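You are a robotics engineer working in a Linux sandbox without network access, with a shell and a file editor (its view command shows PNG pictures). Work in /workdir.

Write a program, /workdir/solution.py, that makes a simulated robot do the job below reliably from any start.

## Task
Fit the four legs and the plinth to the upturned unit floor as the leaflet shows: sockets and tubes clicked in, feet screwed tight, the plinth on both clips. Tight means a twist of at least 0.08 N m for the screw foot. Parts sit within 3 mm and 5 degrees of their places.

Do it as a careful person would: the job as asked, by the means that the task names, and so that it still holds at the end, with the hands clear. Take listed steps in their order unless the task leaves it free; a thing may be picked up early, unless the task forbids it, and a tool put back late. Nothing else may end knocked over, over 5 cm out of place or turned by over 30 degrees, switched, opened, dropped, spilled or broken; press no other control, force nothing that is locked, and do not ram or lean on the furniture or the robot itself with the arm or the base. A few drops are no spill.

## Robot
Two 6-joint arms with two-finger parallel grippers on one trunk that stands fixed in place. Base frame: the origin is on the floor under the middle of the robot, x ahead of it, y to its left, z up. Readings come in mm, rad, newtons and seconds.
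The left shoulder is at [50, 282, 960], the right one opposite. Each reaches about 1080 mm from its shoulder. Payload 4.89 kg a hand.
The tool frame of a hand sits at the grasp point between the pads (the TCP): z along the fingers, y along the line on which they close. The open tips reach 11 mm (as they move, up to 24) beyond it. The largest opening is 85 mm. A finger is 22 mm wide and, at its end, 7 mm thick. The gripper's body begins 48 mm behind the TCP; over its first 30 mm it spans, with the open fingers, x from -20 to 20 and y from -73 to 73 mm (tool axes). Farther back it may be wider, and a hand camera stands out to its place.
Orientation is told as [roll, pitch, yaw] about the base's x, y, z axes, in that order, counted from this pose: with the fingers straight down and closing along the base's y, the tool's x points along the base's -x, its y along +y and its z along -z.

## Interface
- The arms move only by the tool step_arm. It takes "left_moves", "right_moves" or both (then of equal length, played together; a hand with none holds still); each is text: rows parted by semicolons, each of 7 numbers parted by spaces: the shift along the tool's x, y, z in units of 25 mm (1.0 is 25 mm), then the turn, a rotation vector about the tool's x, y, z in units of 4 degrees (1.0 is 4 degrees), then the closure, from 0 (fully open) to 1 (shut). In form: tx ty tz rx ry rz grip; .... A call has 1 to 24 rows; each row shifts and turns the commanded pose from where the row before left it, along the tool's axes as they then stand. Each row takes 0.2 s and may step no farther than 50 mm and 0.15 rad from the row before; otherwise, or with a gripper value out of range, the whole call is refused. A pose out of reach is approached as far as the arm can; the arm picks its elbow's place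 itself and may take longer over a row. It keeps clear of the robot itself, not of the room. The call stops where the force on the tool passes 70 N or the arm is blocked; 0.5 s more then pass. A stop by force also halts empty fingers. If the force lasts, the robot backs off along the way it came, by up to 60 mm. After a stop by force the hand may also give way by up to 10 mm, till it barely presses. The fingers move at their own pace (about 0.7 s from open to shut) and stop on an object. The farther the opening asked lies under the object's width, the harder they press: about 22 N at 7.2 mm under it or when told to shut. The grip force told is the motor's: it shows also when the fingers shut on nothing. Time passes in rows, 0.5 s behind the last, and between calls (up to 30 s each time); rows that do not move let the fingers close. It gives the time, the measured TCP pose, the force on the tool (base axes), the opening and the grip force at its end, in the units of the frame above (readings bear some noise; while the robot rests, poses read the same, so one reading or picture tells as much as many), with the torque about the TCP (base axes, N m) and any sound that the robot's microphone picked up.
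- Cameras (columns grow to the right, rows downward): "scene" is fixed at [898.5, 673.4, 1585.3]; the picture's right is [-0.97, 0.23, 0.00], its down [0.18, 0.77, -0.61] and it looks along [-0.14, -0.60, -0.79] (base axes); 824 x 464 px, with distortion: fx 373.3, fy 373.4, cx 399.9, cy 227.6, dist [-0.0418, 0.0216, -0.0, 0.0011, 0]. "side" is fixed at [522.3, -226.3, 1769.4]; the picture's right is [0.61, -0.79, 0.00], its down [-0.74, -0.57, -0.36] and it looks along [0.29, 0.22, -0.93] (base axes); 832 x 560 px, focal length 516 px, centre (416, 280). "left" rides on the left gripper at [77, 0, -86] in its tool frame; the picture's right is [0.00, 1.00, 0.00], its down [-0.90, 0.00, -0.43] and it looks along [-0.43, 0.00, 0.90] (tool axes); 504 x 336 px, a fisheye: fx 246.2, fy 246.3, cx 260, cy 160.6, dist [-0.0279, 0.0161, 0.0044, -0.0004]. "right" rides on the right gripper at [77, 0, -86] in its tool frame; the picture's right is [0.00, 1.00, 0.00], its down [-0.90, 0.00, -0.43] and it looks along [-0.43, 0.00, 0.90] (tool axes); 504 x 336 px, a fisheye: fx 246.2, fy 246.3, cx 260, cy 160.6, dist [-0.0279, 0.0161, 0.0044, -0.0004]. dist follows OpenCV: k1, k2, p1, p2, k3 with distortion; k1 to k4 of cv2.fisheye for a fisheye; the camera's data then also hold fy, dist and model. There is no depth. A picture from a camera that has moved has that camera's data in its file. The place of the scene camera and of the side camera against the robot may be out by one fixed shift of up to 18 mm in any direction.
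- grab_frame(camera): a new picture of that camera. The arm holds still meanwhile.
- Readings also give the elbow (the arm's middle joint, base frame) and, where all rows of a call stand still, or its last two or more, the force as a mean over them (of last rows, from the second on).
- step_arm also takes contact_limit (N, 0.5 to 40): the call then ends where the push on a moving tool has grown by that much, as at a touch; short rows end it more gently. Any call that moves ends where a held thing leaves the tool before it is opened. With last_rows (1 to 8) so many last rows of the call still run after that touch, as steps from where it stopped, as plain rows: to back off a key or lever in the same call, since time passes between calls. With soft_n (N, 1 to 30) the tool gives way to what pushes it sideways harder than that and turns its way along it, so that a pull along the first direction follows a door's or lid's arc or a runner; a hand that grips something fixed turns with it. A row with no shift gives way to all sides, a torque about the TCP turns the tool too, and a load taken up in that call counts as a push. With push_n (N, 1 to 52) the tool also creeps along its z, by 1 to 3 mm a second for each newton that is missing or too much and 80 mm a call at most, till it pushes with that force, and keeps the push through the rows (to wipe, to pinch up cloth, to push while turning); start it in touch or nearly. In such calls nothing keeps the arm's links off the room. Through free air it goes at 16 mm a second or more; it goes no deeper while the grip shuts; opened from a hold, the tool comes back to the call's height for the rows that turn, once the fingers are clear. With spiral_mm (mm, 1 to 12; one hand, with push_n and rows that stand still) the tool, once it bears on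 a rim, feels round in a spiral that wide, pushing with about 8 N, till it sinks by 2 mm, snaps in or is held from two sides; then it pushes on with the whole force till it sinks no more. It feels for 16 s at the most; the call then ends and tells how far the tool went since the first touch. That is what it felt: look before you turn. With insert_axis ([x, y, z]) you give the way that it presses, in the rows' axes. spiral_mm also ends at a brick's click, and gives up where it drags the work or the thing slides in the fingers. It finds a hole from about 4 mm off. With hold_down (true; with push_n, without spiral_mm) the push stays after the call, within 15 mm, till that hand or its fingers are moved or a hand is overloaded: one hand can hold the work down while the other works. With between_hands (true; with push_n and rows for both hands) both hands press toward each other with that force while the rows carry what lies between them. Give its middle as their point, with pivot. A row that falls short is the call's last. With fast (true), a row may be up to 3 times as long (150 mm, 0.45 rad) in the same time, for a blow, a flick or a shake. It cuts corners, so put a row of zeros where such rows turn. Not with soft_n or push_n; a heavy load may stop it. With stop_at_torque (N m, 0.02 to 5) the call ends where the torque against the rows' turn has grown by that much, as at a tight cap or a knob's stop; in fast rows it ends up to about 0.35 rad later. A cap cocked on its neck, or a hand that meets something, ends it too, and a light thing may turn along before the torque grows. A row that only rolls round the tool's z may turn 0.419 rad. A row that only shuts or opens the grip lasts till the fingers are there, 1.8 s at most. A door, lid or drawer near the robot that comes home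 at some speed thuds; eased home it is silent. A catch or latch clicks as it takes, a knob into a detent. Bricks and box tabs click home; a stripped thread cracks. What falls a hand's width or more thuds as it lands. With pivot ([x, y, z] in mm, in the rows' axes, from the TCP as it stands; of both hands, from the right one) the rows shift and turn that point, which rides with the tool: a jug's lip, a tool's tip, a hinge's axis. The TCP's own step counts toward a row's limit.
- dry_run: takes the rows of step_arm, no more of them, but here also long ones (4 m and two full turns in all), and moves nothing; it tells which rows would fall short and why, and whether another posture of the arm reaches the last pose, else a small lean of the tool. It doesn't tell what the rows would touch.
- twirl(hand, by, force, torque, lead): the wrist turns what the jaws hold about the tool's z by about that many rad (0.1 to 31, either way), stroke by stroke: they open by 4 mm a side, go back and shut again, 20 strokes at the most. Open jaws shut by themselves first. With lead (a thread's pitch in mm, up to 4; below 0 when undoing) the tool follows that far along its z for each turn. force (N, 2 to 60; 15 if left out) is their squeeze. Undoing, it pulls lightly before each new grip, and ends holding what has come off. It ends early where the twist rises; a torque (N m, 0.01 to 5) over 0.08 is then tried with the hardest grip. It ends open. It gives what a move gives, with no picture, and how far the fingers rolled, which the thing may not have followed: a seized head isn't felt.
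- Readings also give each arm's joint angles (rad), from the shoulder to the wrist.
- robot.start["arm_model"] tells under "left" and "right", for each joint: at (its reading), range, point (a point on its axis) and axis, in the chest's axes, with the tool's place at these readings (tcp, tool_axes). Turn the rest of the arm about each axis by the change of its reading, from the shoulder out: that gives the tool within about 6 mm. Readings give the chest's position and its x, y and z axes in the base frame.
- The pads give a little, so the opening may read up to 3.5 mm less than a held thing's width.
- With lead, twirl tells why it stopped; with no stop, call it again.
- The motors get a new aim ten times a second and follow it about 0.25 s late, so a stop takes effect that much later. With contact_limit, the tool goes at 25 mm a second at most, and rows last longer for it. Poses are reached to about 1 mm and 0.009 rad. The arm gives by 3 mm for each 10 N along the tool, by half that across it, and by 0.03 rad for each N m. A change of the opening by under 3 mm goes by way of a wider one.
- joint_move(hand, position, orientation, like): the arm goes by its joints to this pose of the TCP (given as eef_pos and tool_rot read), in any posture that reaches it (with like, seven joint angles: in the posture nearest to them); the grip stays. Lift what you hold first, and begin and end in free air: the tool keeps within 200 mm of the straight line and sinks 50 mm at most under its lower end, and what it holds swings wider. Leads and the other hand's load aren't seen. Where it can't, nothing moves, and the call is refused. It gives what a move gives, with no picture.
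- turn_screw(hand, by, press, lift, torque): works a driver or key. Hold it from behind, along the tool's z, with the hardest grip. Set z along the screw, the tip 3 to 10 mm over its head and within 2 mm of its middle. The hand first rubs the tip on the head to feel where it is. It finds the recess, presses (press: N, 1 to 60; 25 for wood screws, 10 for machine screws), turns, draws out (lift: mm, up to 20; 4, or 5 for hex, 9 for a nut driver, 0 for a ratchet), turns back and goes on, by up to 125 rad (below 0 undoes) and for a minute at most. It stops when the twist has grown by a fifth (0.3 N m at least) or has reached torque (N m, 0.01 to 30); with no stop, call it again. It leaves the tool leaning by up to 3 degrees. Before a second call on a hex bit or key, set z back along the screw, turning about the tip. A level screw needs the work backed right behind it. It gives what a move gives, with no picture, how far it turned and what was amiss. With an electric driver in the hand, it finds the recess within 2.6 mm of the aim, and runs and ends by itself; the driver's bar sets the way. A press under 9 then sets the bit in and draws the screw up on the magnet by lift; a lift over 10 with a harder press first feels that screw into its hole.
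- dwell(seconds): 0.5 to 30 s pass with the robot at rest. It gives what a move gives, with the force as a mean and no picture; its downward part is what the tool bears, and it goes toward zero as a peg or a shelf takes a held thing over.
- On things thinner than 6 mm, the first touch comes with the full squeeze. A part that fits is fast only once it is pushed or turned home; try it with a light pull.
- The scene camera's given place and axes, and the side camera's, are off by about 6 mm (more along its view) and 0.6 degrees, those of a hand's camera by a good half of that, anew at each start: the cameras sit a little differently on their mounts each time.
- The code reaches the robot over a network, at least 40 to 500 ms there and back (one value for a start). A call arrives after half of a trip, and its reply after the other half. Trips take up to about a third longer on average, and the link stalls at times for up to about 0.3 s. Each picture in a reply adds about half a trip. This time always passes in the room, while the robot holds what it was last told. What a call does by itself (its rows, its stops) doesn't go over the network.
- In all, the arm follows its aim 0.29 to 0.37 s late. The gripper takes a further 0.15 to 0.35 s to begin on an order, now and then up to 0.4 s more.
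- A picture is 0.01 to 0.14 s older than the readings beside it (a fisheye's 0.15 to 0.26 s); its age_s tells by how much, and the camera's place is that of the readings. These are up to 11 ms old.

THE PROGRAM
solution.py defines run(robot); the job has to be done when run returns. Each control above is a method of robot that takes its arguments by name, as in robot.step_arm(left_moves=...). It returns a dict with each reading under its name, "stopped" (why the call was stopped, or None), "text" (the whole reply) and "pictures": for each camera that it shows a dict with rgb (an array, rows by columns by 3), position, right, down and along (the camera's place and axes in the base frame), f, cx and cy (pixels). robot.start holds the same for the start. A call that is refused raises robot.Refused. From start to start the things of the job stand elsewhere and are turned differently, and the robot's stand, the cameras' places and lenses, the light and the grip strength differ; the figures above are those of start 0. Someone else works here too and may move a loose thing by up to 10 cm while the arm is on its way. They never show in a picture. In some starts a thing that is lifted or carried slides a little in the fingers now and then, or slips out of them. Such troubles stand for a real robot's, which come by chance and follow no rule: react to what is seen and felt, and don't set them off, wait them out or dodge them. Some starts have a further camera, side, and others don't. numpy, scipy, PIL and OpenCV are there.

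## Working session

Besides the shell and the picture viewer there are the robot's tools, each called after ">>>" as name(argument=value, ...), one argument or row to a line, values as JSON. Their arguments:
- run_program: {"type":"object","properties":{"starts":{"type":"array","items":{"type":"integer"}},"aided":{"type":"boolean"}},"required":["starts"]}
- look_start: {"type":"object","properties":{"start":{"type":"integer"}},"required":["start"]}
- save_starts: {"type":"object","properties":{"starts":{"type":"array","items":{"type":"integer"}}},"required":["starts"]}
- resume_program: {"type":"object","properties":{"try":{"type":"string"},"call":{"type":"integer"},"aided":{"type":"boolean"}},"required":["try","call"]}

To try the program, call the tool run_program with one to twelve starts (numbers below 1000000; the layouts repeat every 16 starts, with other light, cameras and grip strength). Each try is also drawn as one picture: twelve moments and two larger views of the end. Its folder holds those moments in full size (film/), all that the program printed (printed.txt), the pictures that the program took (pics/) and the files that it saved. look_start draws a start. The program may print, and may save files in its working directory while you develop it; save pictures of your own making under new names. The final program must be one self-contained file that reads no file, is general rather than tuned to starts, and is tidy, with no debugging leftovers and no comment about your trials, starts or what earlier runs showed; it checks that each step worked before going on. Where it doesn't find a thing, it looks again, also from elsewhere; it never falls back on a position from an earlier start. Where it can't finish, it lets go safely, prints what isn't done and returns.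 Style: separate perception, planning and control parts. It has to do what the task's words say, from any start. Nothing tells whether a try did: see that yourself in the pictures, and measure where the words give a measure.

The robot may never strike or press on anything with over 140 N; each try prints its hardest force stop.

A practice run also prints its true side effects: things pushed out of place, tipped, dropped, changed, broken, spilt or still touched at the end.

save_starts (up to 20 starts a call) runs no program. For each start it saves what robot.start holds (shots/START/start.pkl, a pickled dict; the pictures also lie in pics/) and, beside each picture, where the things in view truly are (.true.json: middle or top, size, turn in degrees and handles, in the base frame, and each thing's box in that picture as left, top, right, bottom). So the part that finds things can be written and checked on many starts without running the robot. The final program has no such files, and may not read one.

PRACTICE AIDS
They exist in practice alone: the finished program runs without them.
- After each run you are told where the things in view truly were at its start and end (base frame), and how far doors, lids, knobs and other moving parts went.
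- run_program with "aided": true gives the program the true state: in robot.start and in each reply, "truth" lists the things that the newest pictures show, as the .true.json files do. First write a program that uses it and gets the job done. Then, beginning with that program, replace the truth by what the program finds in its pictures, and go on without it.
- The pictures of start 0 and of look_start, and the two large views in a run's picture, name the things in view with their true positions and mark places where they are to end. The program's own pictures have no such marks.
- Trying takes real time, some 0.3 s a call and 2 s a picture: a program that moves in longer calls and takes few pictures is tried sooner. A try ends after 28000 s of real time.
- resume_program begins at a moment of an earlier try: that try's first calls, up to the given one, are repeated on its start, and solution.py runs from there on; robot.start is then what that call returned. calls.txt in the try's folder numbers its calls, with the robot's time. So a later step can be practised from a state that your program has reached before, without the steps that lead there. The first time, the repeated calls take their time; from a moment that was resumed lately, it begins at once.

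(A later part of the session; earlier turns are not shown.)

```bash
cd /workdir; sed -n 300,402p dev/src/30_see.py
```

```text
            edges = find_edges(view, panel, [], span, "white")
            block = np.zeros((len(edges.offset), 1 + len(cameras), 6))
            block[:, 0] = motion_slopes(edges, panel.pose)
            block[:, 1 + cameras.index(view.camera)] = -motion_slopes(edges, view.pose)
            slopes.append(block.reshape(-1, len(spread)))
            offsets.append(edges.offset)
        slopes, offsets = np.vstack(slopes), np.concatenate(offsets)
        twist += solve_edges(slopes, offsets, spread, twist)
        panel.pose = first @ motion(twist[:6])
        for camera, error in zip(cameras, twist[6:].reshape(-1, 6)):
            camera.correction = motion(error)
    return np.mean(abs(offsets) < 0.8)


# ---- things that stand or lie around

def consensus(views, tone, points, screens=()):
    """Mean tone at each point over the views that see it, played down where they are few."""
    total, count = np.zeros(points.shape[:-1]), np.zeros(points.shape[:-1])
    for view in views:
        values = view.sample(tone, points, screens)
        total += np.nan_to_num(values)
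        count += np.isfinite(values)
    return total / np.maximum(count, 3)


def best_views(views, thing, count):
    """The views that show the thing whole and largest."""
    rim = carry(thing.pose, thing.shape.rim[::7])
    merit = np.array([np.isfinite(view.sample("r", rim)).mean() ** 3 / length(view.eye - thing.middle)
                      for view in views])
    return [views[index] for index in np.argsort(-merit)[:count] if merit[index] > 0.1 * merit.max()]


def bench_grid(level, step, window):
    (x0, x1), (y0, y1) = window
    return lattice(np.arange(x0, x1, step), np.arange(y0, y1, step), np.atleast_1d(level))


def find_table(views, world):
    """The wooden top all round the panel, as the lines (a, b, c) of its convex outline."""
    points = bench_grid(world.table, 10, BENCH)[:, :, 0]
    covered = world.panel.distance(points) < 15
    top = covered | ndimage.binary_opening(consensus(views, "wood", points) > 0.75, np.ones((3, 3)))
    labels, _ = ndimage.label(ndimage.binary_dilation(top, iterations=5))
    return ConvexHull(points[top & (labels == labels[covered][0])][:, :2]).equations


def find_plinth(views, table):
    """The plinth standing on its long edge, its pockets toward its own -y, as a list of one or none."""
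    points = bench_grid(table + 130, 5, BENCH)[:, :, 0]
    labels, count = ndimage.label(consensus(views, "green", points) > 0.7)
    if not count:
        return []
    ridge = points[labels == 1 + np.bincount(labels.ravel())[1:].argmax()]
    along = np.linalg.svd(ridge - ridge.mean(0), full_matrices=False)[2][0]
    plinth = Thing(PLINTH, shift(*ridge.mean(0)[:2], table + 6) @ turn(Z, np.arctan2(along[1], along[0])))
    plinth.views = best_views(views, plinth, 10)
    moved, agreement = fit([plinth], plinth.views, [], (30, 30, 5, 0, 0, 0.2), (25, 15, 8, 4, 3))
    poses = moved @ plinth.pose @ turn(Z, [0, np.pi])
    pockets = np.array([[x, -16, POCKET_LEVEL + 11] for x in (-105, -95, -85, 85, 95, 105)])
    shade = [consensus(views, "black", carry(pose, pockets), [Thing(PLINTH, pose)]).mean() for pose in poses]
    plinth.pose = poses[np.argmax(shade)]
    return [plinth] if agreement > 0.5 else []


def find_holder(views, world):
    """The block with four holes in which some sockets come; None if there is none to be seen."""
    points = bench_grid(world.table + 18, 2.5, BENCH)[:, :, 0]
    shade = consensus(views, "black", points)
    ring = np.pad(np.zeros((13, 13)), 1, constant_values=1)
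    spots = ndimage.uniform_filter(shade, 3) - ndimage.maximum_filter(shade, footprint=ring)
    holes = list(points[(spots > 0.3) & (spots == ndimage.maximum_filter(spots, 9))])
    holes += [part.pose[:3, 3] for part in world.loose if part.shape is SOCKET and part.pose[2, 3] > world.table + 3]
    holes, pattern, best, most = np.reshape(holes, (-1, 3))[:, :2], np.pad(HOLDER.holes, ((0, 0), (0, 1))), None, 2
    for a, b in itertools.permutations(holes, 2):
        if abs(length(b - a) - 90) < 6:
            pose = shift(*(a + b) / 2, world.table + 18) @ turn(Z, np.arctan2(*(b - a)[::-1])) @ shift(0, 45, 0)
            matches = np.sum(cKDTree(holes).query(carry(pose, pattern)[:, :2])[0] < 7)
            if matches > most:
                best, most = pose, matches
    return None if best is None else Thing(HOLDER, best)


def textured_points(views):
    """Points in space that two views show with the same look."""
    sift, features, points = cv2.SIFT_create(contrastThreshold=0.03), [], [np.zeros((0, 3))]
    for view in views:
        marks, looks = sift.detectAndCompute(cv2.cvtColor(view.rgb, cv2.COLOR_RGB2GRAY), view.free)
        if len(marks) > 1:
            features.append((view.eye, view.rays(np.array([mark.pt for mark in marks])), unit(np.sqrt(looks))))
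    for (eye_a, rays_a, looks_a), (eye_b, rays_b, looks_b) in itertools.combinations(features, 2):
        on_line = abs(unit(np.cross(rays_a, eye_b - eye_a)) @ rays_b.T) < 0.005
        alike = looks_a @ looks_b.T * on_line
        match = alike.argmax(1)
        a, b = rays_a, rays_b[match]
        normal = np.cross(a, b)
        depth = np.sum(np.cross(eye_b - eye_a, b) * normal, 1) / (np.sum(normal ** 2, 1) + 1e-9)
        good = (alike.max(1) > 0.9) & (length(normal) > 0.2) & (depth > 100) & (depth < 900)
        points.append(eye_a + (a * depth[:, None])[good])
    return np.vstack(points)
```

```bash
cd /workdir; cat dev/src/40_plan.py
```

```text
# ======================================================================================
# Planning
# ======================================================================================

ROW_SHIFT, ROW_TURN, ROW_ROLL = 45.0, 0.14, 0.38        # the most that one row is asked to do
YAWS = np.arange(0, 360, 15) * DEG
LEANS = np.arange(-56, 57, 8) * DEG
PAD_POINT, PAD_HALF_WIDTH = 13.0, 11.0                  # a part is pinched this far back from the tips
ROOMS = (16.0, 8.0)                                     # opening to spare round a part, ample and scant
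WIDTH = {SOCKET: 46.0, TUBE: 37.0, FOOT: 56.0, CLIP: 46.0, PLINTH: 16.0}
PINCH_LEVEL = {SOCKET: 0.0, TUBE: 88.0, FOOT: 39.0, CLIP: 0.0, PLINTH: 128.0}
TIPS_ABOVE = {SOCKET: 18.0, TUBE: 0.0, FOOT: 0.0, CLIP: 3.0, PLINTH: 0.0}
# A part that lies on its head is pinched elsewhere: (width, level).
HEAD_DOWN_PINCH = {SOCKET: (58.0, 14.0), TUBE: (37.0, 30.0), FOOT: (42.0, 13.0), CLIP: (46.0, 4.0)}


@dataclass
class Grasp:
    """A way to hold a part: the tool's pose in the part's frame, the width pinched and the room left round it."""
    hand: Arm
    shape: Shape
    tool: np.ndarray
    width: float
    room: float
    cost: float
    source: np.ndarray = None       # where the part can be put back
    tries: int = 0                  # how often fitting it has been tried in this hold
    square: np.ndarray = None       # for a skewed pinch of the plinth, the tool's pose once that has come square

    @property
    def opening(self):
        return self.width + self.room

    def held(self, place):
        return Thing(self.shape, place @ inverse(self.tool))

    @property
    def spheres(self):
        """The hand together with points on the part."""
        points = carry(inverse(self.tool), self.shape.rim[::3])
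        return np.vstack([hand_spheres(self.opening), np.pad(points, ((0, 0), (0, 1)))])


def line(start, end, step=ROW_SHIFT, angle=ROW_TURN):
    """Poses along the straight way from start (left out) to end, one for each row."""
    vector = rotation_between(start, end)
    count = int(max(1, np.ceil(apart(start, end) / step), np.ceil(np.linalg.norm(vector) / angle)))
    shares = np.arange(1, count + 1)[:, None] / count
    axes = start[:3, :3] @ Rotation.from_rotvec(shares * vector).as_matrix()
    return list(frame(axes, start[:3, 3] + shares * (end[:3, 3] - start[:3, 3])))


def through(poses, step=ROW_SHIFT):
    return [pose for start, end in zip(poses, poses[1:]) for pose in line(start, end, step)]


# ---- keeping clear

def gaps_to(things, table, centres, radii):
    """The smallest gap between each set of spheres and the things or the table; told up to 40 mm.

    The heights of the table and of the flat boards on it are well known, so gaps to them count threefold.
    """
    gaps = np.minimum(3 * (centres[..., 2] - radii - table), 40)
    for thing in things:
        near = length(centres - thing.middle) - radii < thing.shape.size + 40
        gap = thing.distance(centres[near]) - np.broadcast_to(radii, near.shape)[near]
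        gaps[near] = np.minimum(gaps[near], gap * (3 if thing.shape.holes else 1))
    return gaps.min(-1)


def clearance(arm, poses, hand, world):
    """The gap that is left at each pose of a move, over whatever low things may lie unseen on the table."""
    return gaps_to(world.things() + arm.partner, world.table + 25, *arm.spheres(poses, hand))


def rate(arm, poses, way, hand, world, part, touched):
    """What it costs to take or leave a part with the tool at each of the poses; infinite where it can't be done.

    The tool goes off by the straight way and then upward. It may come very near the touched things.
    The part, if one is given, has to come clear along the same way.
    """
    slack = np.minimum(arm.slack(poses), arm.slack(frame(origin=way) @ poses))
    gap, things = np.where(slack > 5, 40.0, 0.0), world.things(touched) + arm.partner
    for share, height in ((0, 0), (1, 0), (1, 50), (1, 120), (0.33, 0), (0.66, 0), (1, 25), (1, 85), (1, 160)):
        live = np.flatnonzero(gap > 2.5)
        if not len(live):
            break
        station = arm.pulled_in(frame(origin=share * way + height * Z) @ poses[live])
        spheres = arm.spheres(station, hand)
        gap[live] = np.minimum(gap[live], gaps_to(things, world.table, *spheres))
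        gap[live] *= gaps_to(touched, world.table, *spheres) > 0.8
        if height and part:
            load = carry(part.pose, part.shape.rim[::4])
            gap[live] *= gaps_to(things, world.table, load + (station - poses[live])[:, None, :3, 3], 0) > 0
    _, out, _, _, splay, roll = arm.posture(poses).T
    cost = ramp(slack, 45, 5) + 2.5 * ramp(gap, 16, 2.5) + (splay / 0.9) ** 2 + 0.3 * (roll / 3) ** 4 + out / 2000
    for tried in world.tried:
        alike = length(poses[:, :3, :3] - tried[:3, :3]).max(1) < 0.45
        cost += 2.0 * alike * (length(poses[:, :3, 3] - tried[:3, 3]) < 25)
    return np.where(gap > 2.5, cost, np.inf)


def swing(arm, start, end):
    """Rows from start to end along which the posture changes evenly."""
    first, last = arm.posture(start), arm.posture(end)
    rough = arm.pose(np.linspace(first, last, 9))
    need = max(max(apart(a, b) / ROW_SHIFT, length(rotation_between(a, b)) / ROW_TURN)
               for a, b in zip(rough, rough[1:]))
    return list(arm.pose(np.linspace(first, last, int(8.2 * need) + 2))[1:])


def climb(arm, pose, height):
    """Poses straight up from pose to the height, drawn in where the arm's reach ends."""
    rise = max(height - pose[2, 3], 0)
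    return list(arm.pulled_in(raised(pose, np.linspace(0, rise, int(np.ceil(rise / 38)) + 1))))


def plan_travel(arm, start, end, hand, world):
    """A way from start to end: up, across at the lowest height that is clear, and down."""
    best, widest = None, 3.0
    for height in max(start[2, 3], end[2, 3]) + np.arange(0, 330, 30):
        up, down = climb(arm, start, height), climb(arm, end, height)[::-1]
        across = swing(arm, up[-1], down[0])
        dense = np.array(through([up[-1]] + across, 15))
        gap = clearance(arm, dense, hand, world).min()
        if gap > widest + 2:
            best, widest = up[1:] + across + down[1:], gap
        if widest > 20:
            break
    if best is None:
        raise Failure("no clear way for the arm")
    return through([start] + best)


def plan_views(arms, point, world, count, height=270.0):
    """Tool poses, count for each arm, from which its camera sees the point from far-apart sides."""
    yaw, lean, aim = lattice(YAWS, np.arange(-16, 41, 8) * DEG, (0.0, 0.35)).reshape(-1, 3).T
    turned = tool_pose((0, 0, 0), yaw, lean)
    camera = turned @ CAMERA_ON_TOOL
    rays = camera[:, :3, 2] - aim[:, None] * camera[:, :3, 1]
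    level = world.table + height + camera[:, 2, 3]
    eyes = point - rays * ((point[2] - level) / np.minimum(rays[:, 2], -0.1))[:, None]
    plans, taken = [], []
    for arm in arms:
        poses = arm.pulled_in(frame(turned[:, :3, :3], eyes - camera[:, :3, 3]), 12)
        seen_from = poses @ CAMERA_ON_TOOL
        sight = unit(point - seen_from[:, :3, 3])
        merit = 250 / length(point - seen_from[:, :3, 3])
        merit *= (np.sum(sight * unit(rays), 1) > 0.96) & (sight[:, 2] < -0.5)
        merit *= (arm.slack(poses) > 5) * (clearance(arm, poses, hand_spheres(FULL_OPENING), world) > 25)
        for thing in world.things():
            if thing.distance(point[None])[0] > 1:
                merit *= thing.entry(point, seen_from[:, :3, 3] - point) > 1
        merit *= (arm.posture(poses)[:, 1] > 220) & (abs(arm.posture(poses)[:, 5]) < 2.7)
        chosen = []
        for _ in range(count):
            fresh = np.min([np.minimum(length(sight - other), 0.7) for other in taken] + [np.full(len(sight), 0.7)], 0)
            if (merit * fresh).max() > 0.06:
                chosen.append(np.argmax(merit * fresh))
                taken.append(sight[chosen[-1]])
        plans += [(arm, poses[index]) for index in sorted(chosen, key=lambda index: arm.posture(poses[index])[5])]
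    return plans


# ---- taking a part and putting it on a leg

def pinch(shape, yaw, lean):
    """Tool poses in a part's frame that pinch it across its axis."""
    corner = PAD_POINT * np.cos(lean) + PAD_HALF_WIDTH * abs(np.sin(lean))
    width, level = WIDTH[shape], np.maximum(PINCH_LEVEL[shape], TIPS_ABOVE[shape] + corner)
    if np.min(np.abs(lean)) > 100 * DEG:
        width, level = HEAD_DOWN_PINCH[shape]
    return shift(0, 0, level) @ tool_pose((0, 0, 0), yaw, lean) @ shift(0, 0, PAD_POINT - finger_tip(width))


def way_off(part):
    """The straight way by which open fingers come clear of a part."""
    if slant(part.pose) > STANDING:
        return 45 * Z
    return part.pose[:3, 2] * {TUBE: 62, PLINTH: 45}.get(part.shape, 36)


def rate_pinches(arm, part, world, room, leans=LEANS):
    """The grasps of a part for each of YAWS and leans, with what it costs to take it so."""
    yaw, lean = lattice(YAWS, leans).reshape(-1, 2).T
    width = HEAD_DOWN_PINCH[part.shape][0] if abs(leans).min() > 100 * DEG else WIDTH[part.shape]
    tools = pinch(part.shape, yaw, lean)
    poses = part.pose @ tools
    cost = rate(arm, poses, way_off(part), hand_spheres(width + room, width), world, part, [part])
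    steep = np.maximum(np.arccos(np.clip(-poses[:, 2, 2], -1, 1)), abs(lean) * (abs(lean) < 60 * DEG))
    cost += (steep / 0.9) ** 2 + 0.4 * steep + 1.5 * (room < ROOMS[0]) + abs(poses[:, 2, 1])
    if part.shape is CLIP:
        shut = hand_spheres(width)
        cost += 2.0 * (abs(np.sin(yaw)) < np.cos(35 * DEG))
        cost[(part.distance(carry(poses, shut[:, :3])) - shut[:, 3]).min(1) < -0.5] = np.inf
        cost[abs(np.sin(yaw)) < np.cos(62 * DEG)] = np.inf
    return [Grasp(arm, part.shape, tool, width, room, each) for tool, each in zip(tools, cost)]


def rate_mounts(arm, shape, tools, leg, world, opening):
    """Cost of bringing a part to its leg with each tool pose (in the part's frame), and how far short it is let go.

    A foot is let go on top of its thread, and a clip as far down the tube as the hand can follow it.
    """
    heights = {CLIP: (1, 20, 38), FOOT: (THREAD,)}.get(shape, (0,))
    hand, costs = hand_spheres(opening, WIDTH[shape]), []
    for height in heights:
        part = Thing(shape, raised(world.seated(shape, leg), height))
        way = max(ENTRY[shape] + 12 - height, way_off(part)[2]) * Z
        touched = world.leg(leg) + [other for other in world.stock(shape) if world.leg_under(other) == leg]
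        costs.append(rate(arm, part.pose @ tools, way, hand, world, part, touched) + height / 60)
    return np.min(costs, 0), np.take(heights, np.argmin(costs, 0))


def spin_cost(shape, spin):
    """A clip is best put on well short of facing outward, as tightening the foot turns it on clockwise."""
    return 0.2 * ((spin - 127 * DEG) % (2 * np.pi)) * (shape is CLIP)


def plan_fitting(arms, parts, leg, world):
    """The (part, grasp) by which one of the parts goes to the leg in one carry most easily; None if none can."""
    shape, plans = parts[0].shape, []
    tools = pinch(shape, *lattice(YAWS, LEANS).reshape(-1, 2).T)
    for arm in arms:
        mount = rate_mounts(arm, shape, tools, leg, world, WIDTH[shape] + ROOMS[0])[0].reshape(len(YAWS), len(LEANS))
        mount = np.min([np.roll(mount, -steps, 0) + spin_cost(shape, spin) for steps, spin in enumerate(YAWS)], 0)
        for part, room in itertools.product(parts, ROOMS) if np.isfinite(mount).any() else ():
            for grasp, extra in zip(rate_pinches(arm, part, world, room), mount.ravel()):
                grasp.cost += extra
                plans.append((part, grasp))
    return min((plan for plan in plans if np.isfinite(plan[1].cost)), key=lambda plan: plan[1].cost, default=None)


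def plan_mount(grasp, leg, world):
    """The pose, in the panel's frame, in which the held part is let go on the leg."""
    arm, seat = grasp.hand, world.seat(grasp.shape, leg)
    angles = np.arange(0, 360, 7.5) * DEG
    spins = turn(Z, angles)
    costs, heights = rate_mounts(arm, grasp.shape, spins @ grasp.tool, leg, world, grasp.opening)
    costs += spin_cost(grasp.shape, angles)
    costs += 0.1 * abs(arm.posture(world.panel.pose @ seat @ spins @ grasp.tool) - arm.posture(arm.place))[:, 5]
    if not np.isfinite(costs).any():
        raise Failure(f"the {grasp.shape.name} cannot reach its place as it is held")
    return raised(seat, heights[costs.argmin()]) @ spins[costs.argmin()]


@dataclass
class Strokes:
    """How a hand turns a foot: leaning by lean, clockwise from the yaw first to the yaw last."""
    hand: Arm
    seat: np.ndarray
    lean: float
    first: float
    last: float

    def at(self, yaw, level=0.0):
        return raised(self.seat, level) @ pinch(FOOT, yaw, self.lean)

    def arc(self, start, end, levels=(0.0, 0.0), step=ROW_ROLL):
        count = int(abs(end - start) / min(step, ROW_TURN if self.lean else ROW_ROLL)) + 2
        return list(self.at(np.linspace(start, end, count), np.linspace(*levels, count)))

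    @property
    def yaw(self):
        middle = (self.first + self.last) / 2
        return middle + wrap(heading(inverse(self.seat) @ self.hand.place @ TOOL_DOWN) - middle)


def plan_strokes(arms, leg, world):
    """The way to turn a leg's foot in the longest strokes."""
    seat = world.seated(FOOT, leg)
    foot, hand, plans = Thing(FOOT, raised(seat, THREAD)), hand_spheres(WIDTH[FOOT] + ROOMS[0]), []
    for arm, lean in itertools.product(arms, np.array([0, 6, 12, 18, 26, 34]) * DEG):
        yaws = arm.posture(seat @ TOOL_DOWN)[0] - heading(seat) + np.arange(18, -19, -1) * 7.5 * DEG
        clear = np.isfinite(rate(arm, foot.pose @ pinch(FOOT, yaws, lean), 32 * Z, hand, world, foot, world.leg(leg)))
        runs, count = ndimage.label(clear)
        stroke = yaws[runs == 1 + np.bincount(runs)[1:].argmax()] if count else yaws[:1]
        if stroke[0] - stroke[-1] > 85 * DEG:
            ease = (stroke[0] - stroke[-1]) * (3 if lean == 0 else 1 - lean) + 0.3 * (apart(arm.place, seat) < 150)
            plans.append((ease + arm.slack(seat @ TOOL_DOWN) / 1000, Strokes(arm, seat, lean, stroke[0], stroke[-1])))
    if not plans:
        raise Failure("no arm reaches a foot to turn it")
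    return max(plans, key=lambda plan: plan[0])[1]


# ---- putting a part down for a while

def free_spots(world, part, keep_clear):
    """The best few places on the table to put a part, and what each costs; keep_clear are spheres to stay off."""
    points = bench_grid(world.table + 10, 20, BENCH).reshape(-1, 3)
    points = points[inside(world.work_area, points) > -10]
    room = np.min([thing.distance(points) for thing in world.things([part])], 0)
    cost = 2 * ramp(room, 130, 45) + ramp(points[:, 0], 700, 950) + abs(points[:, 1] - world.panel.pose[1, 3]) / 500
    cost += length(points - part.middle) / 1500
    cost[room <= (75 if slant(part.pose) > STANDING else 45)] = np.inf
    for x, y, _, radius in keep_clear:
        cost[length(points[:, :2] - (x, y)) < radius + 45] = np.inf
    spots = []
    while len(spots) < 8 and np.isfinite(cost).any():
        spots.append((points[cost.argmin()], cost.min()))
        cost[length(points - spots[-1][0]) < 70] = np.inf
    return spots


def plan_set_down(grasp, part, world, keep_clear=()):
    """Where to leave a held part, upright if it can be and else on its side: (cost, its pose)."""
    turned = tool_pose((0, 0, 0), *lattice(YAWS, np.arange(-56, 57, 4) * DEG).reshape(-1, 2).T)
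    poses = turned @ inverse(grasp.tool)
    tilts = slant(poses)
    sides = [tilt * DEG for tilt, _ in RESTS[part.shape] if 60 < tilt < 120]
    topples = (5 if part.shape is TUBE else 30) * DEG
    rest = 0 if tilts.min() < topples else min(sides[0], 60 * DEG) if part.shape is CLIP else sides[0]
    fitting = abs(tilts - rest) < abs(tilts - rest).min() + 1 * DEG
    poses, turned = poses[fitting], turned[fitting]
    rims = carry(poses, part.shape.rim)
    poses[:, :3, 3] -= np.column_stack([rims.mean(1)[:, :2], rims[..., 2].min(1)])
    facing = 0.5 * (1 + poses[:, 0, 2]) if rest else abs(poses[:, 1, 1]) * (part.shape is CLIP)
    hand, best = hand_spheres(grasp.opening, grasp.width), (np.inf, None)
    for spot, extra in free_spots(world, part, keep_clear):
        placed = shift(*spot[:2], world.table + 0.5) @ poses
        cost = rate(grasp.hand, placed @ grasp.tool, 60 * Z, hand, world, Thing(part.shape, placed[0]), [part])
        cost += extra + facing + 2 * rest + abs(tilts - rest).min() * 4
        if cost.min() < best[0]:
            best = cost.min(), placed[cost.argmin()]
    return best


def all_grasps(arms, part, world):
    """The cheapest feasible grasp of a part for each arm and lean, the cheapest first."""
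    families = [LEANS]
    if slant(part.pose) > STANDING:
        families += [np.array([-90, -75, 75, 90]) * DEG, np.array([-150, -135, -120, 120, 135, 150]) * DEG]
    grasps = []
    for arm, leans in itertools.product(arms, families):
        options = [rate_pinches(arm, part, world, room, leans) for room in ROOMS]
        for index in range(len(leans)):
            grasps.append(min((grasp for each in options for grasp in each[index::len(leans)]), key=lambda g: g.cost))
    return sorted((grasp for grasp in grasps if np.isfinite(grasp.cost)), key=lambda grasp: grasp.cost)


def plan_relay(arms, part, world, keep_clear=()):
    """The (part, grasp, pose) that takes a part to a better place or a better way up; None if there is none."""
    def steepness(grasp):
        return max(np.arccos(-grasp.tool[2, 2]) - LEANS.max() - 0.01, 0)

    plans = []
    for grasp in sorted(all_grasps(arms, part, world), key=lambda grasp: grasp.cost + 3 * (steepness(grasp) > 0))[:10]:
        cost, pose = plan_set_down(grasp, part, world, keep_clear)
        if pose is not None:
            plans.append((grasp.cost + cost, (part, grasp, pose)))
        if len(plans) == 4:
            break
    return min(plans, key=lambda plan: plan[0])[1] if plans else None


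def plan_way_clear(arms, parts, world):
    """A relay of one of the parts or, where none can be taken, of a part that is in the way; None if neither."""
    for part in parts:
        if plan := plan_relay(arms, part, world):
            return plan
    options = []
    for part in parts:
        alone = copy.copy(world)
        alone.loose = [part] + world.stock(PLINTH)
        for grasp in all_grasps(arms, part, alone):
            poses = raised(part.pose @ grasp.tool, np.array([0, 40, 80]))
            centres, radii = grasp.hand.spheres(poses, hand_spheres(grasp.opening))
            blockers = [other for other in world.loose
                        if other not in alone.loose and (other.distance(centres) - radii).min() < 8]
            low = centres[0, :, 2] - radii < world.table + 135
            options.append((len(blockers) + grasp.cost, blockers, np.column_stack([centres[0], radii])[low]))
    for _, blockers, corridor in sorted(options, key=lambda option: option[0])[:3]:
        for blocker in blockers:
            if plan := plan_relay(arms, blocker, world, corridor):
                return plan
    return None


# ---- the plinth

PLINTH_READY = shift(0, 10, 31) @ PLINTH_SEAT       # clear of the tongues, the pockets just above them
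PLINTH_RUN_IN = 300.0                               # it comes in lengthways, in front of the legs
SKEWED_DEPTH = 15.0                                 # how far the fingers of a skewed pinch reach past its top edge
TIP_OUT = ((3.7, 0), (3.7, 14), (7, 18), (11, 22), (14, 29))    # (degrees, mm up) that its stand allows


def plinth_pinches(steepest=52, offsets=(-20, -10, 0, 10, 20)):
    """Tool poses in the plinth's frame that pinch its top edge, and what each costs."""
    leans = np.arange(-steepest, steepest + 1, 4) * DEG
    offset, yaw, lean = lattice(offsets, (0, np.pi), leans).reshape(-1, 3).T
    return shift(offset, 0, 0) @ pinch(PLINTH, yaw, lean), abs(offset) / 25 + (lean / 0.9) ** 2 + 0.4 * abs(lean)


def skewed(tool, angle):
    """A square pinch of the plinth, turned so that one pad lies on the top edge and the other's tip on the face."""
    side, half = np.sign(angle), WIDTH[PLINTH] / 2
    edge = shift(0, side * half, 2 * PLINTH.middle[2])
    spread = (half + (SKEWED_DEPTH + 3) / 2 * abs(np.sin(angle))) / np.cos(angle) - half
    return edge @ turn(X, angle) @ shift(0, -side * spread, 0) @ inverse(edge) @ tool


def plan_plinth(arms, plinth, world):
    """The grasp that takes the plinth from where it stands onto the clips; None if there is none.

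    Where it stands too far off to be pinched squarely, the pinch is skewed as little as will do.
    """
    width, seat = WIDTH[PLINTH], world.seated(PLINTH, None)
    way = (world.panel.pose @ PLINTH_READY - seat)[:3, 3]
    for size in np.arange(0, 46, 3) * DEG:
        tools, effort = plinth_pinches(28, (0,)) if size else plinth_pinches()
        if size:
            tools = raised(tools, 2 * PLINTH.middle[2] - PINCH_LEVEL[PLINTH] + PAD_POINT - SKEWED_DEPTH)
        plans, room = [], ROOMS[0] + 36 * np.sin(size)
        for arm, skew in itertools.product(arms, {-size, size}):
            turned, hand = skewed(tools, skew), hand_spheres(width + room, width)
            cost = -arm.slack(plinth.pose @ turned) / 3 if skew else effort.copy()
            cost += rate(arm, plinth.pose @ turned, way_off(plinth), hand, world, plinth, [plinth])
            cost += rate(arm, seat @ tools, way, hand_spheres(width + ROOMS[0], width), world, None, [plinth])
            square = tools[cost.argmin()] if skew else None
            plans.append(Grasp(arm, PLINTH, turned[cost.argmin()], width, room, cost.min(), square=square))
        if np.isfinite(min(plan.cost for plan in plans)):
            return min(plans, key=lambda plan: plan.cost)
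    return None


def plan_tip_out(plinth, grasp):
    """Tool poses that ease the plinth up in its stand and tip it toward the arm, till a skewed pinch is square.

    A skewed pinch bears little, so it is at all times as square as the arm's reach lets it be.
    """
    stations, side = [], np.sign(grasp.tool[1, 2])
    tools = skewed(grasp.square, side * np.arange(0, 46, 0.5) * DEG)
    for tilt, rise in TIP_OUT:
        poses = raised(plinth.pose, rise) @ turn(X, side * tilt * DEG) @ tools
        stations.append(poses[np.argmax(grasp.hand.slack(poses) > 2)])
    return stations


def plan_run_in(grasp, world):
    """Tool poses along which the held plinth comes in front of the legs, from whichever side is clearer."""
    ways, share = [], np.linspace(1, 0, 16)
    for side in (-1, 1):
        aside = shift(side * PLINTH_RUN_IN * share, 6 * ramp(share, 0, 0.2), 10 * ramp(share, 0, 0.5))
        poses = world.panel.pose @ aside @ PLINTH_READY @ grasp.tool
        slack = grasp.hand.slack(poses)
        gap = clearance(grasp.hand, poses, grasp.spheres, world).min()
        ways.append((min(gap, slack.min()) + slack[0] / 1000, poses))
    room, poses = max(ways, key=lambda way: way[0])
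    if room < 1:
        raise Failure("no clear way for the plinth to the legs")
    return list(poses)


# ---- bringing the panel within reach

MOST_SHIFT, MOST_TURN = 38.0, 22 * DEG      # the panel stays this near to where it was laid
DRAG_RADIUS = 110.0                         # the mean lever of the friction under the panel


def dragged(pose, leg, steps):
    """The panel's poses, for each of the directions, as it is dragged step by step by one socket."""
    poses = []
    for step in steps:
        lever = carry(pose, np.array([[*PANEL.holes[leg], 0]]))[..., 0, :] - pose[..., :3, 3]
        across = np.cross(Z, lever)
        spin = np.sum(across * step, -1) / (DRAG_RADIUS ** 2 + length(lever) ** 2)
        middle = pose[..., :3, 3] + step - spin[..., None] * across
        pose = frame(origin=middle) @ turn(Z, spin) @ frame(pose[..., :3, :3])
        poses.append(pose)
    return np.array(poses)


def plan_drag(arms, world):
    """A (leg, grasp, offset) that brings the plinth's seat nearer to the arm that fetches it; None if none helps."""
    plinth, panel = world.stock(PLINTH)[0], world.panel.pose
    plan = plan_plinth(arms, plinth, world.finished(panel))
    tools = plinth_pinches(36)[0]
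    arm = max(arms, key=lambda arm: arm.slack(plinth.pose @ tools).max())
    tools = tools[arm.slack(plinth.pose @ tools) > 5][::3]
    if (plan and plan.cost < 3 and plan.square is None) or not len(tools):
        return None

    def worth(poses):
        return np.minimum(arm.slack((poses @ PLINTH_READY)[..., None, :, :] @ tools).max(-1), 30)

    directions = np.stack([np.cos(YAWS), np.sin(YAWS), 0 * YAWS], -1)
    rim, drags = PANEL.rim[PANEL.rim[:, 2] == -18][::2] + 9 * Z, []
    for leg in range(4):
        poses = dragged(panel, leg, [6 * directions] * 12)
        change = inverse(world.first_place) @ poses
        gaps = [thing.distance(carry(poses, rim)).min(-1) - min(thing.distance(carry(panel, rim)).min() - 1, 12)
                for thing in world.things([world.panel, *world.fitted.values()])]
        allowed = (np.min(gaps, 0) > 0) & (length(change[..., :3, 3]) < MOST_SHIFT) & (abs(heading(change)) < MOST_TURN)
        gain = (worth(poses) - worth(panel) - 0.3 * np.arange(12)[:, None]) * np.logical_and.accumulate(allowed)
        step, way = np.unravel_index(gain.argmax(), gain.shape)
        drags.append((gain.max(), leg, 6 * (step + 1) * directions[way]))
    for gain, leg, offset in sorted(drags, key=lambda drag: -drag[0]):
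        socket = world.fitted[SOCKET, leg]
        for grasp in all_grasps(arms, socket, world) if gain > 8 else ():
            end = frame(origin=offset) @ socket.pose @ grasp.tool
            if np.isfinite(rate(grasp.hand, end[None], 36 * Z, hand_spheres(grasp.opening), world, None, [socket])[0]):
                return leg, grasp, offset
    return None
```

```bash
cd /workdir; cat dev/src/50_control.py; sed -n 1,300p dev/src/60_job.py
```

```text
# ======================================================================================
# Control
# ======================================================================================

ROWS_PER_CALL = 24
SQUEEZE = 12.0                  # the fingers are told this much less than a part's width
MISHAPS = ("pop", "thud", "crack")


class Link:
    """The robot, its latest readings and what it has heard since the last motion began."""

    def __init__(self, robot):
        self.robot, self.reading, self.heard = robot, robot.start, ""

    def play(self, paths, rest=0, **options):
        """Takes each hand along its poses, a row for each; returns whether a stop in the options ended it."""
        count = max(map(len, paths.values())) + rest
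        rows = {hand.name + "_moves": hand.rows(path, count) for hand, path in paths.items()}
        self.heard = ""
        for first in range(0, count, ROWS_PER_CALL):
            moves = {name: "; ".join(texts[first:first + ROWS_PER_CALL]) for name, texts in rows.items()}
            try:
                self.reading = self.robot.step_arm(**moves, **options)
            except self.robot.Refused as refusal:
                raise Failure(f"a move was refused: {refusal}") from refusal
            self.heard += str(self.reading.get("heard") or "")
            reason = self.reading["stopped"]
            if reason and "left the tool" in reason:
                raise Failure("the part slipped out of the fingers")
            if any(sound in self.heard for sound in MISHAPS):
                raise Failure(f"heard a {self.heard}")
            if reason and not options:
                raise Failure(f"a move was stopped: {reason}")
            if reason:
                return True
        return False


class Hand(Arm):
    """One arm with its gripper and its camera."""

    def __init__(self, name, link):
        super().__init__(name, link.reading)
        self.link, self.camera, self.closure = link, Camera(), 0.0
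        self.grasp = None           # how it holds a part, while it does

    def read(self, name):
        return np.array(self.link.reading[f"{self.name}_{name}"], float)

    @property
    def place(self):
        return frame(Rotation.from_euler("xyz", self.read("tool_rot")).as_matrix(), self.read("eef_pos")) @ TOOL_DOWN

    @property
    def opening(self):
        return float(self.read("width"))

    @property
    def load(self):
        return self.grasp.held(self.place)

    def rows(self, path, count):
        poses = [self.place] + list(path)
        poses += poses[-1:] * (count + 1 - len(poses))
        steps = [(*(inverse(a) @ b)[:3, 3] / 25, *rotation_between(a, b) / (4 * DEG), self.closure)
                 for a, b in zip(poses, poses[1:])]
        return [" ".join(f"{number:.4f}" for number in step) for step in steps]

    def follow(self, path, rest=0, **options):
        stopped = self.link.play({self: path}, rest, **options)
        if self.grasp and not self.holds(self.grasp.width):
            raise Failure(f"the {self.grasp.shape.name} is no longer between the fingers")
        return stopped

    def move(self, pose, step=ROW_SHIFT, rest=0, **options):
        return self.follow(line(self.place, pose, step), rest, **options)

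    def arrive(self, pose, within=1.2):
        """Makes up for what a longer move has left over, and comes to rest."""
        for _ in range(3):
            self.move(pose, 15, rest=1)
            if apart(self.place, pose) < within:
                return
        if apart(self.place, pose) > 3 * within:
            raise Failure(f"the {self.name} hand falls short")

    def feel(self, pose, limit=6.0, step=10.0):
        """Moves slowly toward the pose; returns whether it touched something on the way."""
        return self.move(pose, step, contact_limit=limit)

    def rise(self, height, step=15.0, **options):
        return self.follow(through(climb(self, self.place, self.place[2, 3] + height), step), **options)

    def hoist(self, pose):
        """Creeps up to a pose near the end of the reach, where the arm gives much under a load."""
        for _ in range(4):
            self.follow(line(self.place, raised(pose, max(self.place[2, 3] - pose[2, 3], 0)), 2, 0.03))
            if self.place[2, 3] > pose[2, 3] - 1.5:
                return
        raise Failure(f"the {self.name} hand is held down")

    @property
    def downward(self):
        return [round(float(number), 3) for number in -self.place[2, :3]]

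    def press(self, force, spiral):
        """Presses down with the force, feeling round for the hole."""
        self.follow([], rest=2, push_n=force, spiral_mm=spiral, insert_axis=self.downward)

    def bear_down(self, force):
        """Presses down with the force, and gives way to all sides."""
        self.follow([], rest=10, push_n=force, soft_n=1, insert_axis=self.downward)

    def set_opening(self, opening):
        """Sets what the fingers are told in all rows from now on."""
        self.closure = float(np.clip(1 - opening / FULL_OPENING, 0, 1))

    def grip(self, opening):
        self.set_opening(opening)
        self.follow([], rest=1)

    def holds(self, width):
        return self.opening > width - 7

    def close_on(self, shape, width, room=ROOMS[0]):
        self.grip(width - SQUEEZE)
        if not self.holds(width) or self.opening > width + max(room - 12, 4):
            raise Failure(f"the fingers did not close on a {shape.name}")

    def look(self, screens=()):
        picture = self.link.robot.grab_frame(camera=self.name)["pictures"][self.name]
        return View(picture, self.camera, self.opening, screens)


SWEEP_HEIGHT = 1090.0
# Stations of the left hand as (x, y, yaw, lean); the right hand mirrors them.
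SWEEP = ((330, 300, 0, 0), (560, 180, 0, 0), (730, 430, 0, 0), (870, 220, 0, 14), (860, 400, -90, 0),
         (600, 200, -90, 0), (400, 500, -60, 0))
OVER_PARTS = 175.0              # at this height over the table the fingers clear all loose parts
TIGHT = 0.08                    # N m
FACING = 2.5 * DEG              # a clip this near to outward takes the plinth
MOST_TRIES = 14                 # of any one step


class Scout:
    """Takes the hands about, and keeps the world up to date with their cameras."""

    def __init__(self, robot):
        self.link = Link(robot)
        self.hands = [Hand(name, self.link) for name in ("left", "right")]
        self.active = self.hands[0]
        self.world = None
        self.sweeps = 0

    # ---- getting about

    def other(self, hand):
        return self.hands[hand is self.hands[0]]

    @property
    def carrier(self):
        return next((hand for hand in self.hands if hand.grasp), None)

    def note_partners(self):
        """Tells each arm where the other will be while it works: parked, or where it is if it has a load."""
        for hand in self.hands:
            self.other(hand).partner = hand.bulk(hand.place) + [hand.load] if hand.grasp else hand.bulk(hand.parking)

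    def park(self, hand):
        if apart(hand.place, hand.parking) > 30:
            hand.partner = self.other(hand).bulk(self.other(hand).place)
            hand.follow(plan_travel(hand, hand.place, hand.parking, hand_spheres(FULL_OPENING), self.world))
        self.note_partners()

    def travel(self, hand, goal, exact=True):
        """Takes a hand to the goal, the other arm out of the way unless it holds something."""
        other = self.other(hand)
        if other.grasp is None:
            self.park(other)
        self.active = hand
        self.note_partners()
        spheres = hand.grasp.spheres if hand.grasp else hand_spheres(FULL_OPENING * (1 - hand.closure))
        hand.follow(plan_travel(hand, hand.place, goal, spheres, self.world), rest=0 if exact else 3)
        if exact:
            hand.arrive(goal)

    def look_at(self, point, count, hands=None, height=270.0):
        """Pictures of a point from several sides, count from each hand; a hand with a load looks alone."""
        if hands is None:
            hands = [self.carrier] if self.carrier else [self.active, self.other(self.active)]
        self.note_partners()
        views = []
        for hand, pose in plan_views(hands, point, self.world, count + 2 * bool(hands[0].grasp), height):
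            if not hand.grasp:
                hand.set_opening(FULL_OPENING)
            self.travel(hand, pose, exact=False)
            views.append(hand.look([hand.load] if hand.grasp else []))
        if not views:
            raise Failure("no camera can be brought to see the place")
        return views

    def sweep(self):
        """Pictures of the whole bench from above, each time from other places."""
        views, aside = [], (0, 70, 35)[self.sweeps % 3]
        self.sweeps += 1
        for hand in (self.active, self.other(self.active)):
            if self.world:
                self.park(hand)
            hand.set_opening(FULL_OPENING)
        self.link.play({hand: through([hand.place] + climb(hand, hand.place, SWEEP_HEIGHT)) for hand in self.hands})
        for x, y, yaw, lean in SWEEP:
            goals = [tool_pose((x - aside, (y + aside) * hand.side, SWEEP_HEIGHT), yaw * DEG * hand.side, lean * DEG)
                     for hand in self.hands]
            self.link.play({hand: line(hand.place, goal) for hand, goal in zip(self.hands, goals)}, rest=3)
            views += [hand.look() for hand in self.hands]
        return views

    # ---- finding things

    def survey(self):
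        views = self.sweep()
        panel = find_panel(views)
        if panel is None:
            raise Failure("the panel is not to be seen")
        balance_white(views, panel)
        self.world = World(panel)
        views += self.look_at(panel.pose[:3, 3], 3, height=340)
        if calibrate(views, panel) < 0.6:
            raise Failure("the panel's edges cannot be made out")
        world = self.world = World(panel)
        world.table_outline = find_table(views, world)
        world.loose += find_plinth(views, world.table)
        world.boards = find_boards(views, world)
        self.add_parts(views, BENCH, fallen=False)
        world.holder = find_holder(views, world)
        laid_out = [part.middle for part in world.loose if part.shape is not PLINTH]
        world.work_area = ConvexHull(np.vstack([carry(panel.pose, PANEL.rim), *laid_out])[:, :2]).equations

    def missing(self, shape):
        known = self.world.loose + list(self.world.fitted.values()) + [hand.grasp for hand in self.hands if hand.grasp]
        return STOCK[shape] - sum(part.shape is shape for part in known)

    def add_parts(self, views, window, fallen=True):
        if self.missing(PLINTH):
            self.world.loose += find_plinth(views, self.world.table)
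        for shapes in ((SOCKET, TUBE, FOOT), (CLIP,)):
            shapes = [shape for shape in shapes if self.missing(shape) > 0]
            for part in find_parts(shapes, views, self.world, window, fallen) if shapes else ():
                if self.missing(part.shape) > 0:
                    self.world.loose.append(part)

    def search(self):
        """Looks over the whole bench for missing parts."""
        self.add_parts(self.sweep(), BENCH)

    def look_again(self, place):
        """Finds anew the loose parts round a place, and those that have gone from there."""
        world = self.world
        views = self.look_at(np.array([*place[:2], world.table + 30]), 3)
        gone = [part for view in views for part in gone_parts(view, world, place, 350)]
        doubtful = [part for part in world.loose if length((part.middle - place)[:2]) < 130 or gone.count(part) > 1]
        world.loose = [part for part in world.loose if part not in doubtful]
        self.add_parts(views, around(place, 220))
        for part in doubtful:
            alone = all(other.distance(part.middle[None])[0] > 15 for other in world.loose)
            if self.missing(part.shape) > 0 and alone and likeness(part, views, world.things()) > 0.75:
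                world.loose.append(part)

    def check_panel(self):
        """Finds the panel anew, and with it which parts are on each leg; returns the views."""
        world = self.world
        views = self.look_at(world.panel.pose[:3, 3], 3, height=310)
        if not follow_panel(views, world) and not seek_panel(views, world):
            raise Failure("the panel is not to be seen where it was")
        for leg in range(4):
            self.check_leg(leg, views)
        return views

    def check_leg(self, leg, views):
        """Forgets the parts that have come off a leg, and notes a missing one that has dropped onto it."""
        world = self.world
        world.loose = [part for part in world.loose if world.leg_under(part) != leg]
        stack = [shape for shape in (SOCKET, TUBE, FOOT) if (shape, leg) in world.fitted]
        while stack and not find_on_leg(stack[-1], leg, views, world):
            del world.fitted[stack.pop(), leg]
        if (CLIP, leg) in world.fitted and FOOT not in stack:
            if TUBE not in stack or not find_on_leg(CLIP, leg, views, world):
                del world.fitted[CLIP, leg]
        for shape in ((SOCKET,), (TUBE,), (CLIP, FOOT), (CLIP,))[len(stack)]:
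            wanted = (shape, leg) in PLACES and (shape, leg) not in world.fitted and self.missing(shape) > 0
            if wanted and (part := find_on_leg(shape, leg, views, world)):
                if shape in (CLIP, FOOT):
                    world.fitted[shape, leg] = part
                else:
                    world.loose.append(part)


class Fitter(Scout):
    """Does the job step by step, and checks each step."""

    def __init__(self, robot):
        super().__init__(robot)
        self.tight, self.faced, self.plinth_grasp = set(), set(), None
        self.drags_left, self.rehangs_left, self.inspected = 3, 2, False

    # ---- taking a part and letting it go

    def confirm(self, hand, part):
        view = hand.look()
        if not follow_part(part, view, self.world) or gone_parts(view, self.world, part.middle, 120):
            raise Failure(f"things round the {part.shape.name} are no longer as they were")

    def reach_for(self, part, grasp):
        """Brings the open fingers down round a part, checking its place on the way."""
        hand = grasp.hand

        def outside():
            return frame(origin=way_off(part)) @ part.pose @ grasp.tool

        self.world.tried.append(part.pose @ grasp.tool)
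        hand.set_opening(grasp.opening)
        descent = climb(hand, outside(), self.world.table + OVER_PARTS)[::-1]
        self.travel(hand, descent[0])
        self.confirm(hand, part)
        if len(descent) > 1:
            hand.follow(through(descent, 20))
            hand.arrive(outside())
            self.confirm(hand, part)
        hand.arrive(outside())
        if hand.feel(part.pose @ grasp.tool):
            raise Failure(f"the fingers met something on their way to the {part.shape.name}")
        hand.arrive(part.pose @ grasp.tool)
        self.confirm(hand, part)

    def take(self, part, grasp):
        self.reach_for(part, grasp)
        grasp.source = part.pose
        if grasp.square is None:
            grasp.hand.close_on(part.shape, grasp.width, grasp.room)
        else:
            self.tip_out(part, grasp)
        self.world.loose.remove(part)
        grasp.hand.grasp = grasp

    def lift(self, hand):
        if hand.rise(length(way_off(hand.load)), 10, contact_limit=20):
            raise Failure(f"the {hand.grasp.shape.name} does not come free")

    def see_load(self, hand, view):
        """Corrects the grasp for how the part really sits between the fingers."""
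        hand.grasp.tool = inverse(follow_held(hand.load, hand.place, view, self.world.things())) @ hand.place

    def let_go(self, hand):
        grasp, part = hand.grasp, hand.load
        hand.grasp = None
        hand.grip(grasp.opening)
        hand.rise(max(part.top - hand.place[2, 3] + 40, 40), rest=3)

    def set_down(self, hand, pose=None):
        """Leaves the held part on the table: at the pose, else at a free place, else where it came from."""
        grasp = hand.grasp
        if grasp.shape is PLINTH:
            return self.put_plinth_back(hand)
        if pose is None:
            pose = plan_set_down(grasp, hand.load, self.world)[1]
        pose = grasp.source if pose is None else pose
        self.travel(hand, hand.pulled_in(raised(pose, 45) @ grasp.tool))
        self.see_load(hand, hand.look())
        if hand.feel(raised(pose, 7) @ grasp.tool) and apart(hand.load.pose, pose) > 20:
            raise Failure(f"the place for the {grasp.shape.name} is not free")
        hand.feel(raised(pose, -3) @ grasp.tool, 2.0, 1.2)
        self.world.loose.append(hand.load)
        self.let_go(hand)
        self.look_again(pose[:3, 3])

    # ---- the legs

    def bring(self, hand, leg):
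        """Takes the held part to just over its leg; returns where it is to be let go, in the panel's frame."""
        grasp, world = hand.grasp, self.world
        target = plan_mount(grasp, leg, world)
        mouth = shift(0, 0, SEAT_LEVEL[grasp.shape] + ENTRY[grasp.shape] - target[2, 3]) @ target
        self.travel(hand, hand.pulled_in(raised(world.panel.pose @ mouth, 22) @ grasp.tool))
        view = hand.look()
        if not follow_panel([view], world, [hand.load]):
            raise Failure("the panel is not where it was")
        self.see_load(hand, view)
        if hand.feel(raised(world.panel.pose @ mouth, 6) @ grasp.tool):
            hand.rise(4)
        return target

    def click_in(self, hand, goal):
        """Presses a socket or a tube home. One that isn't heard to click has to hold a light pull."""
        hand.press(25, 5)
        if "snap" not in self.link.heard:
            pressed = hand.place
            hand.rise(4, 2, rest=3)
            if pressed[2, 3] - goal[2, 3] > 6 or hand.read("wrist_force")[2] > -2.5:
                raise Failure(f"the {hand.grasp.shape.name} did not click in")
            hand.move(pressed, 2)
        hand.feel(frame(goal[:3, :3], (*goal[:2, 3], hand.place[2, 3])), 4.0, 1.5)

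    def slide_on(self, hand, goal):
        """Lowers a part over a tube or into a slot, feeling for its way if it doesn't go down at once."""
        hand.feel(goal)
        if hand.place[2, 3] - goal[2, 3] > 4:
            hand.press(6, 4)
        if hand.place[2, 3] - goal[2, 3] > 5:
            raise Failure(f"the {hand.grasp.shape.name} did not go down to its place")

    def mount(self, hand, leg, target):
        shape, world = hand.grasp.shape, self.world
        goal = world.panel.pose @ target @ hand.grasp.tool
        (self.click_in if shape in (SOCKET, TUBE) else self.slide_on)(hand, goal)
        world.fit(shape, leg, target if shape is FOOT else world.seat(shape, leg) @ turn(Z, heading(target)))
        self.tight.discard(leg)
        self.faced.discard(leg)
        self.let_go(hand)
        part = world.fitted[shape, leg]
        view, others = hand.look(), world.things([part])
        if share_in_view(part, view, others) > 0.4 and likeness(part, [view], others) < 0.3:
            raise Failure(f"the {shape.name} is not to be seen on its leg")

    def fit_part(self, shape, leg):
        world, hand = self.world, self.carrier
        if hand is None:
            standing = [part for part in world.stock(shape) if world.leg_under(part) == leg]
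            plan = plan_fitting(self.hands, standing or world.stock(shape), leg, world)
            if plan is None:
                return self.clear_way(standing or world.stock(shape))
            self.take(*plan)
            hand = self.carrier
```

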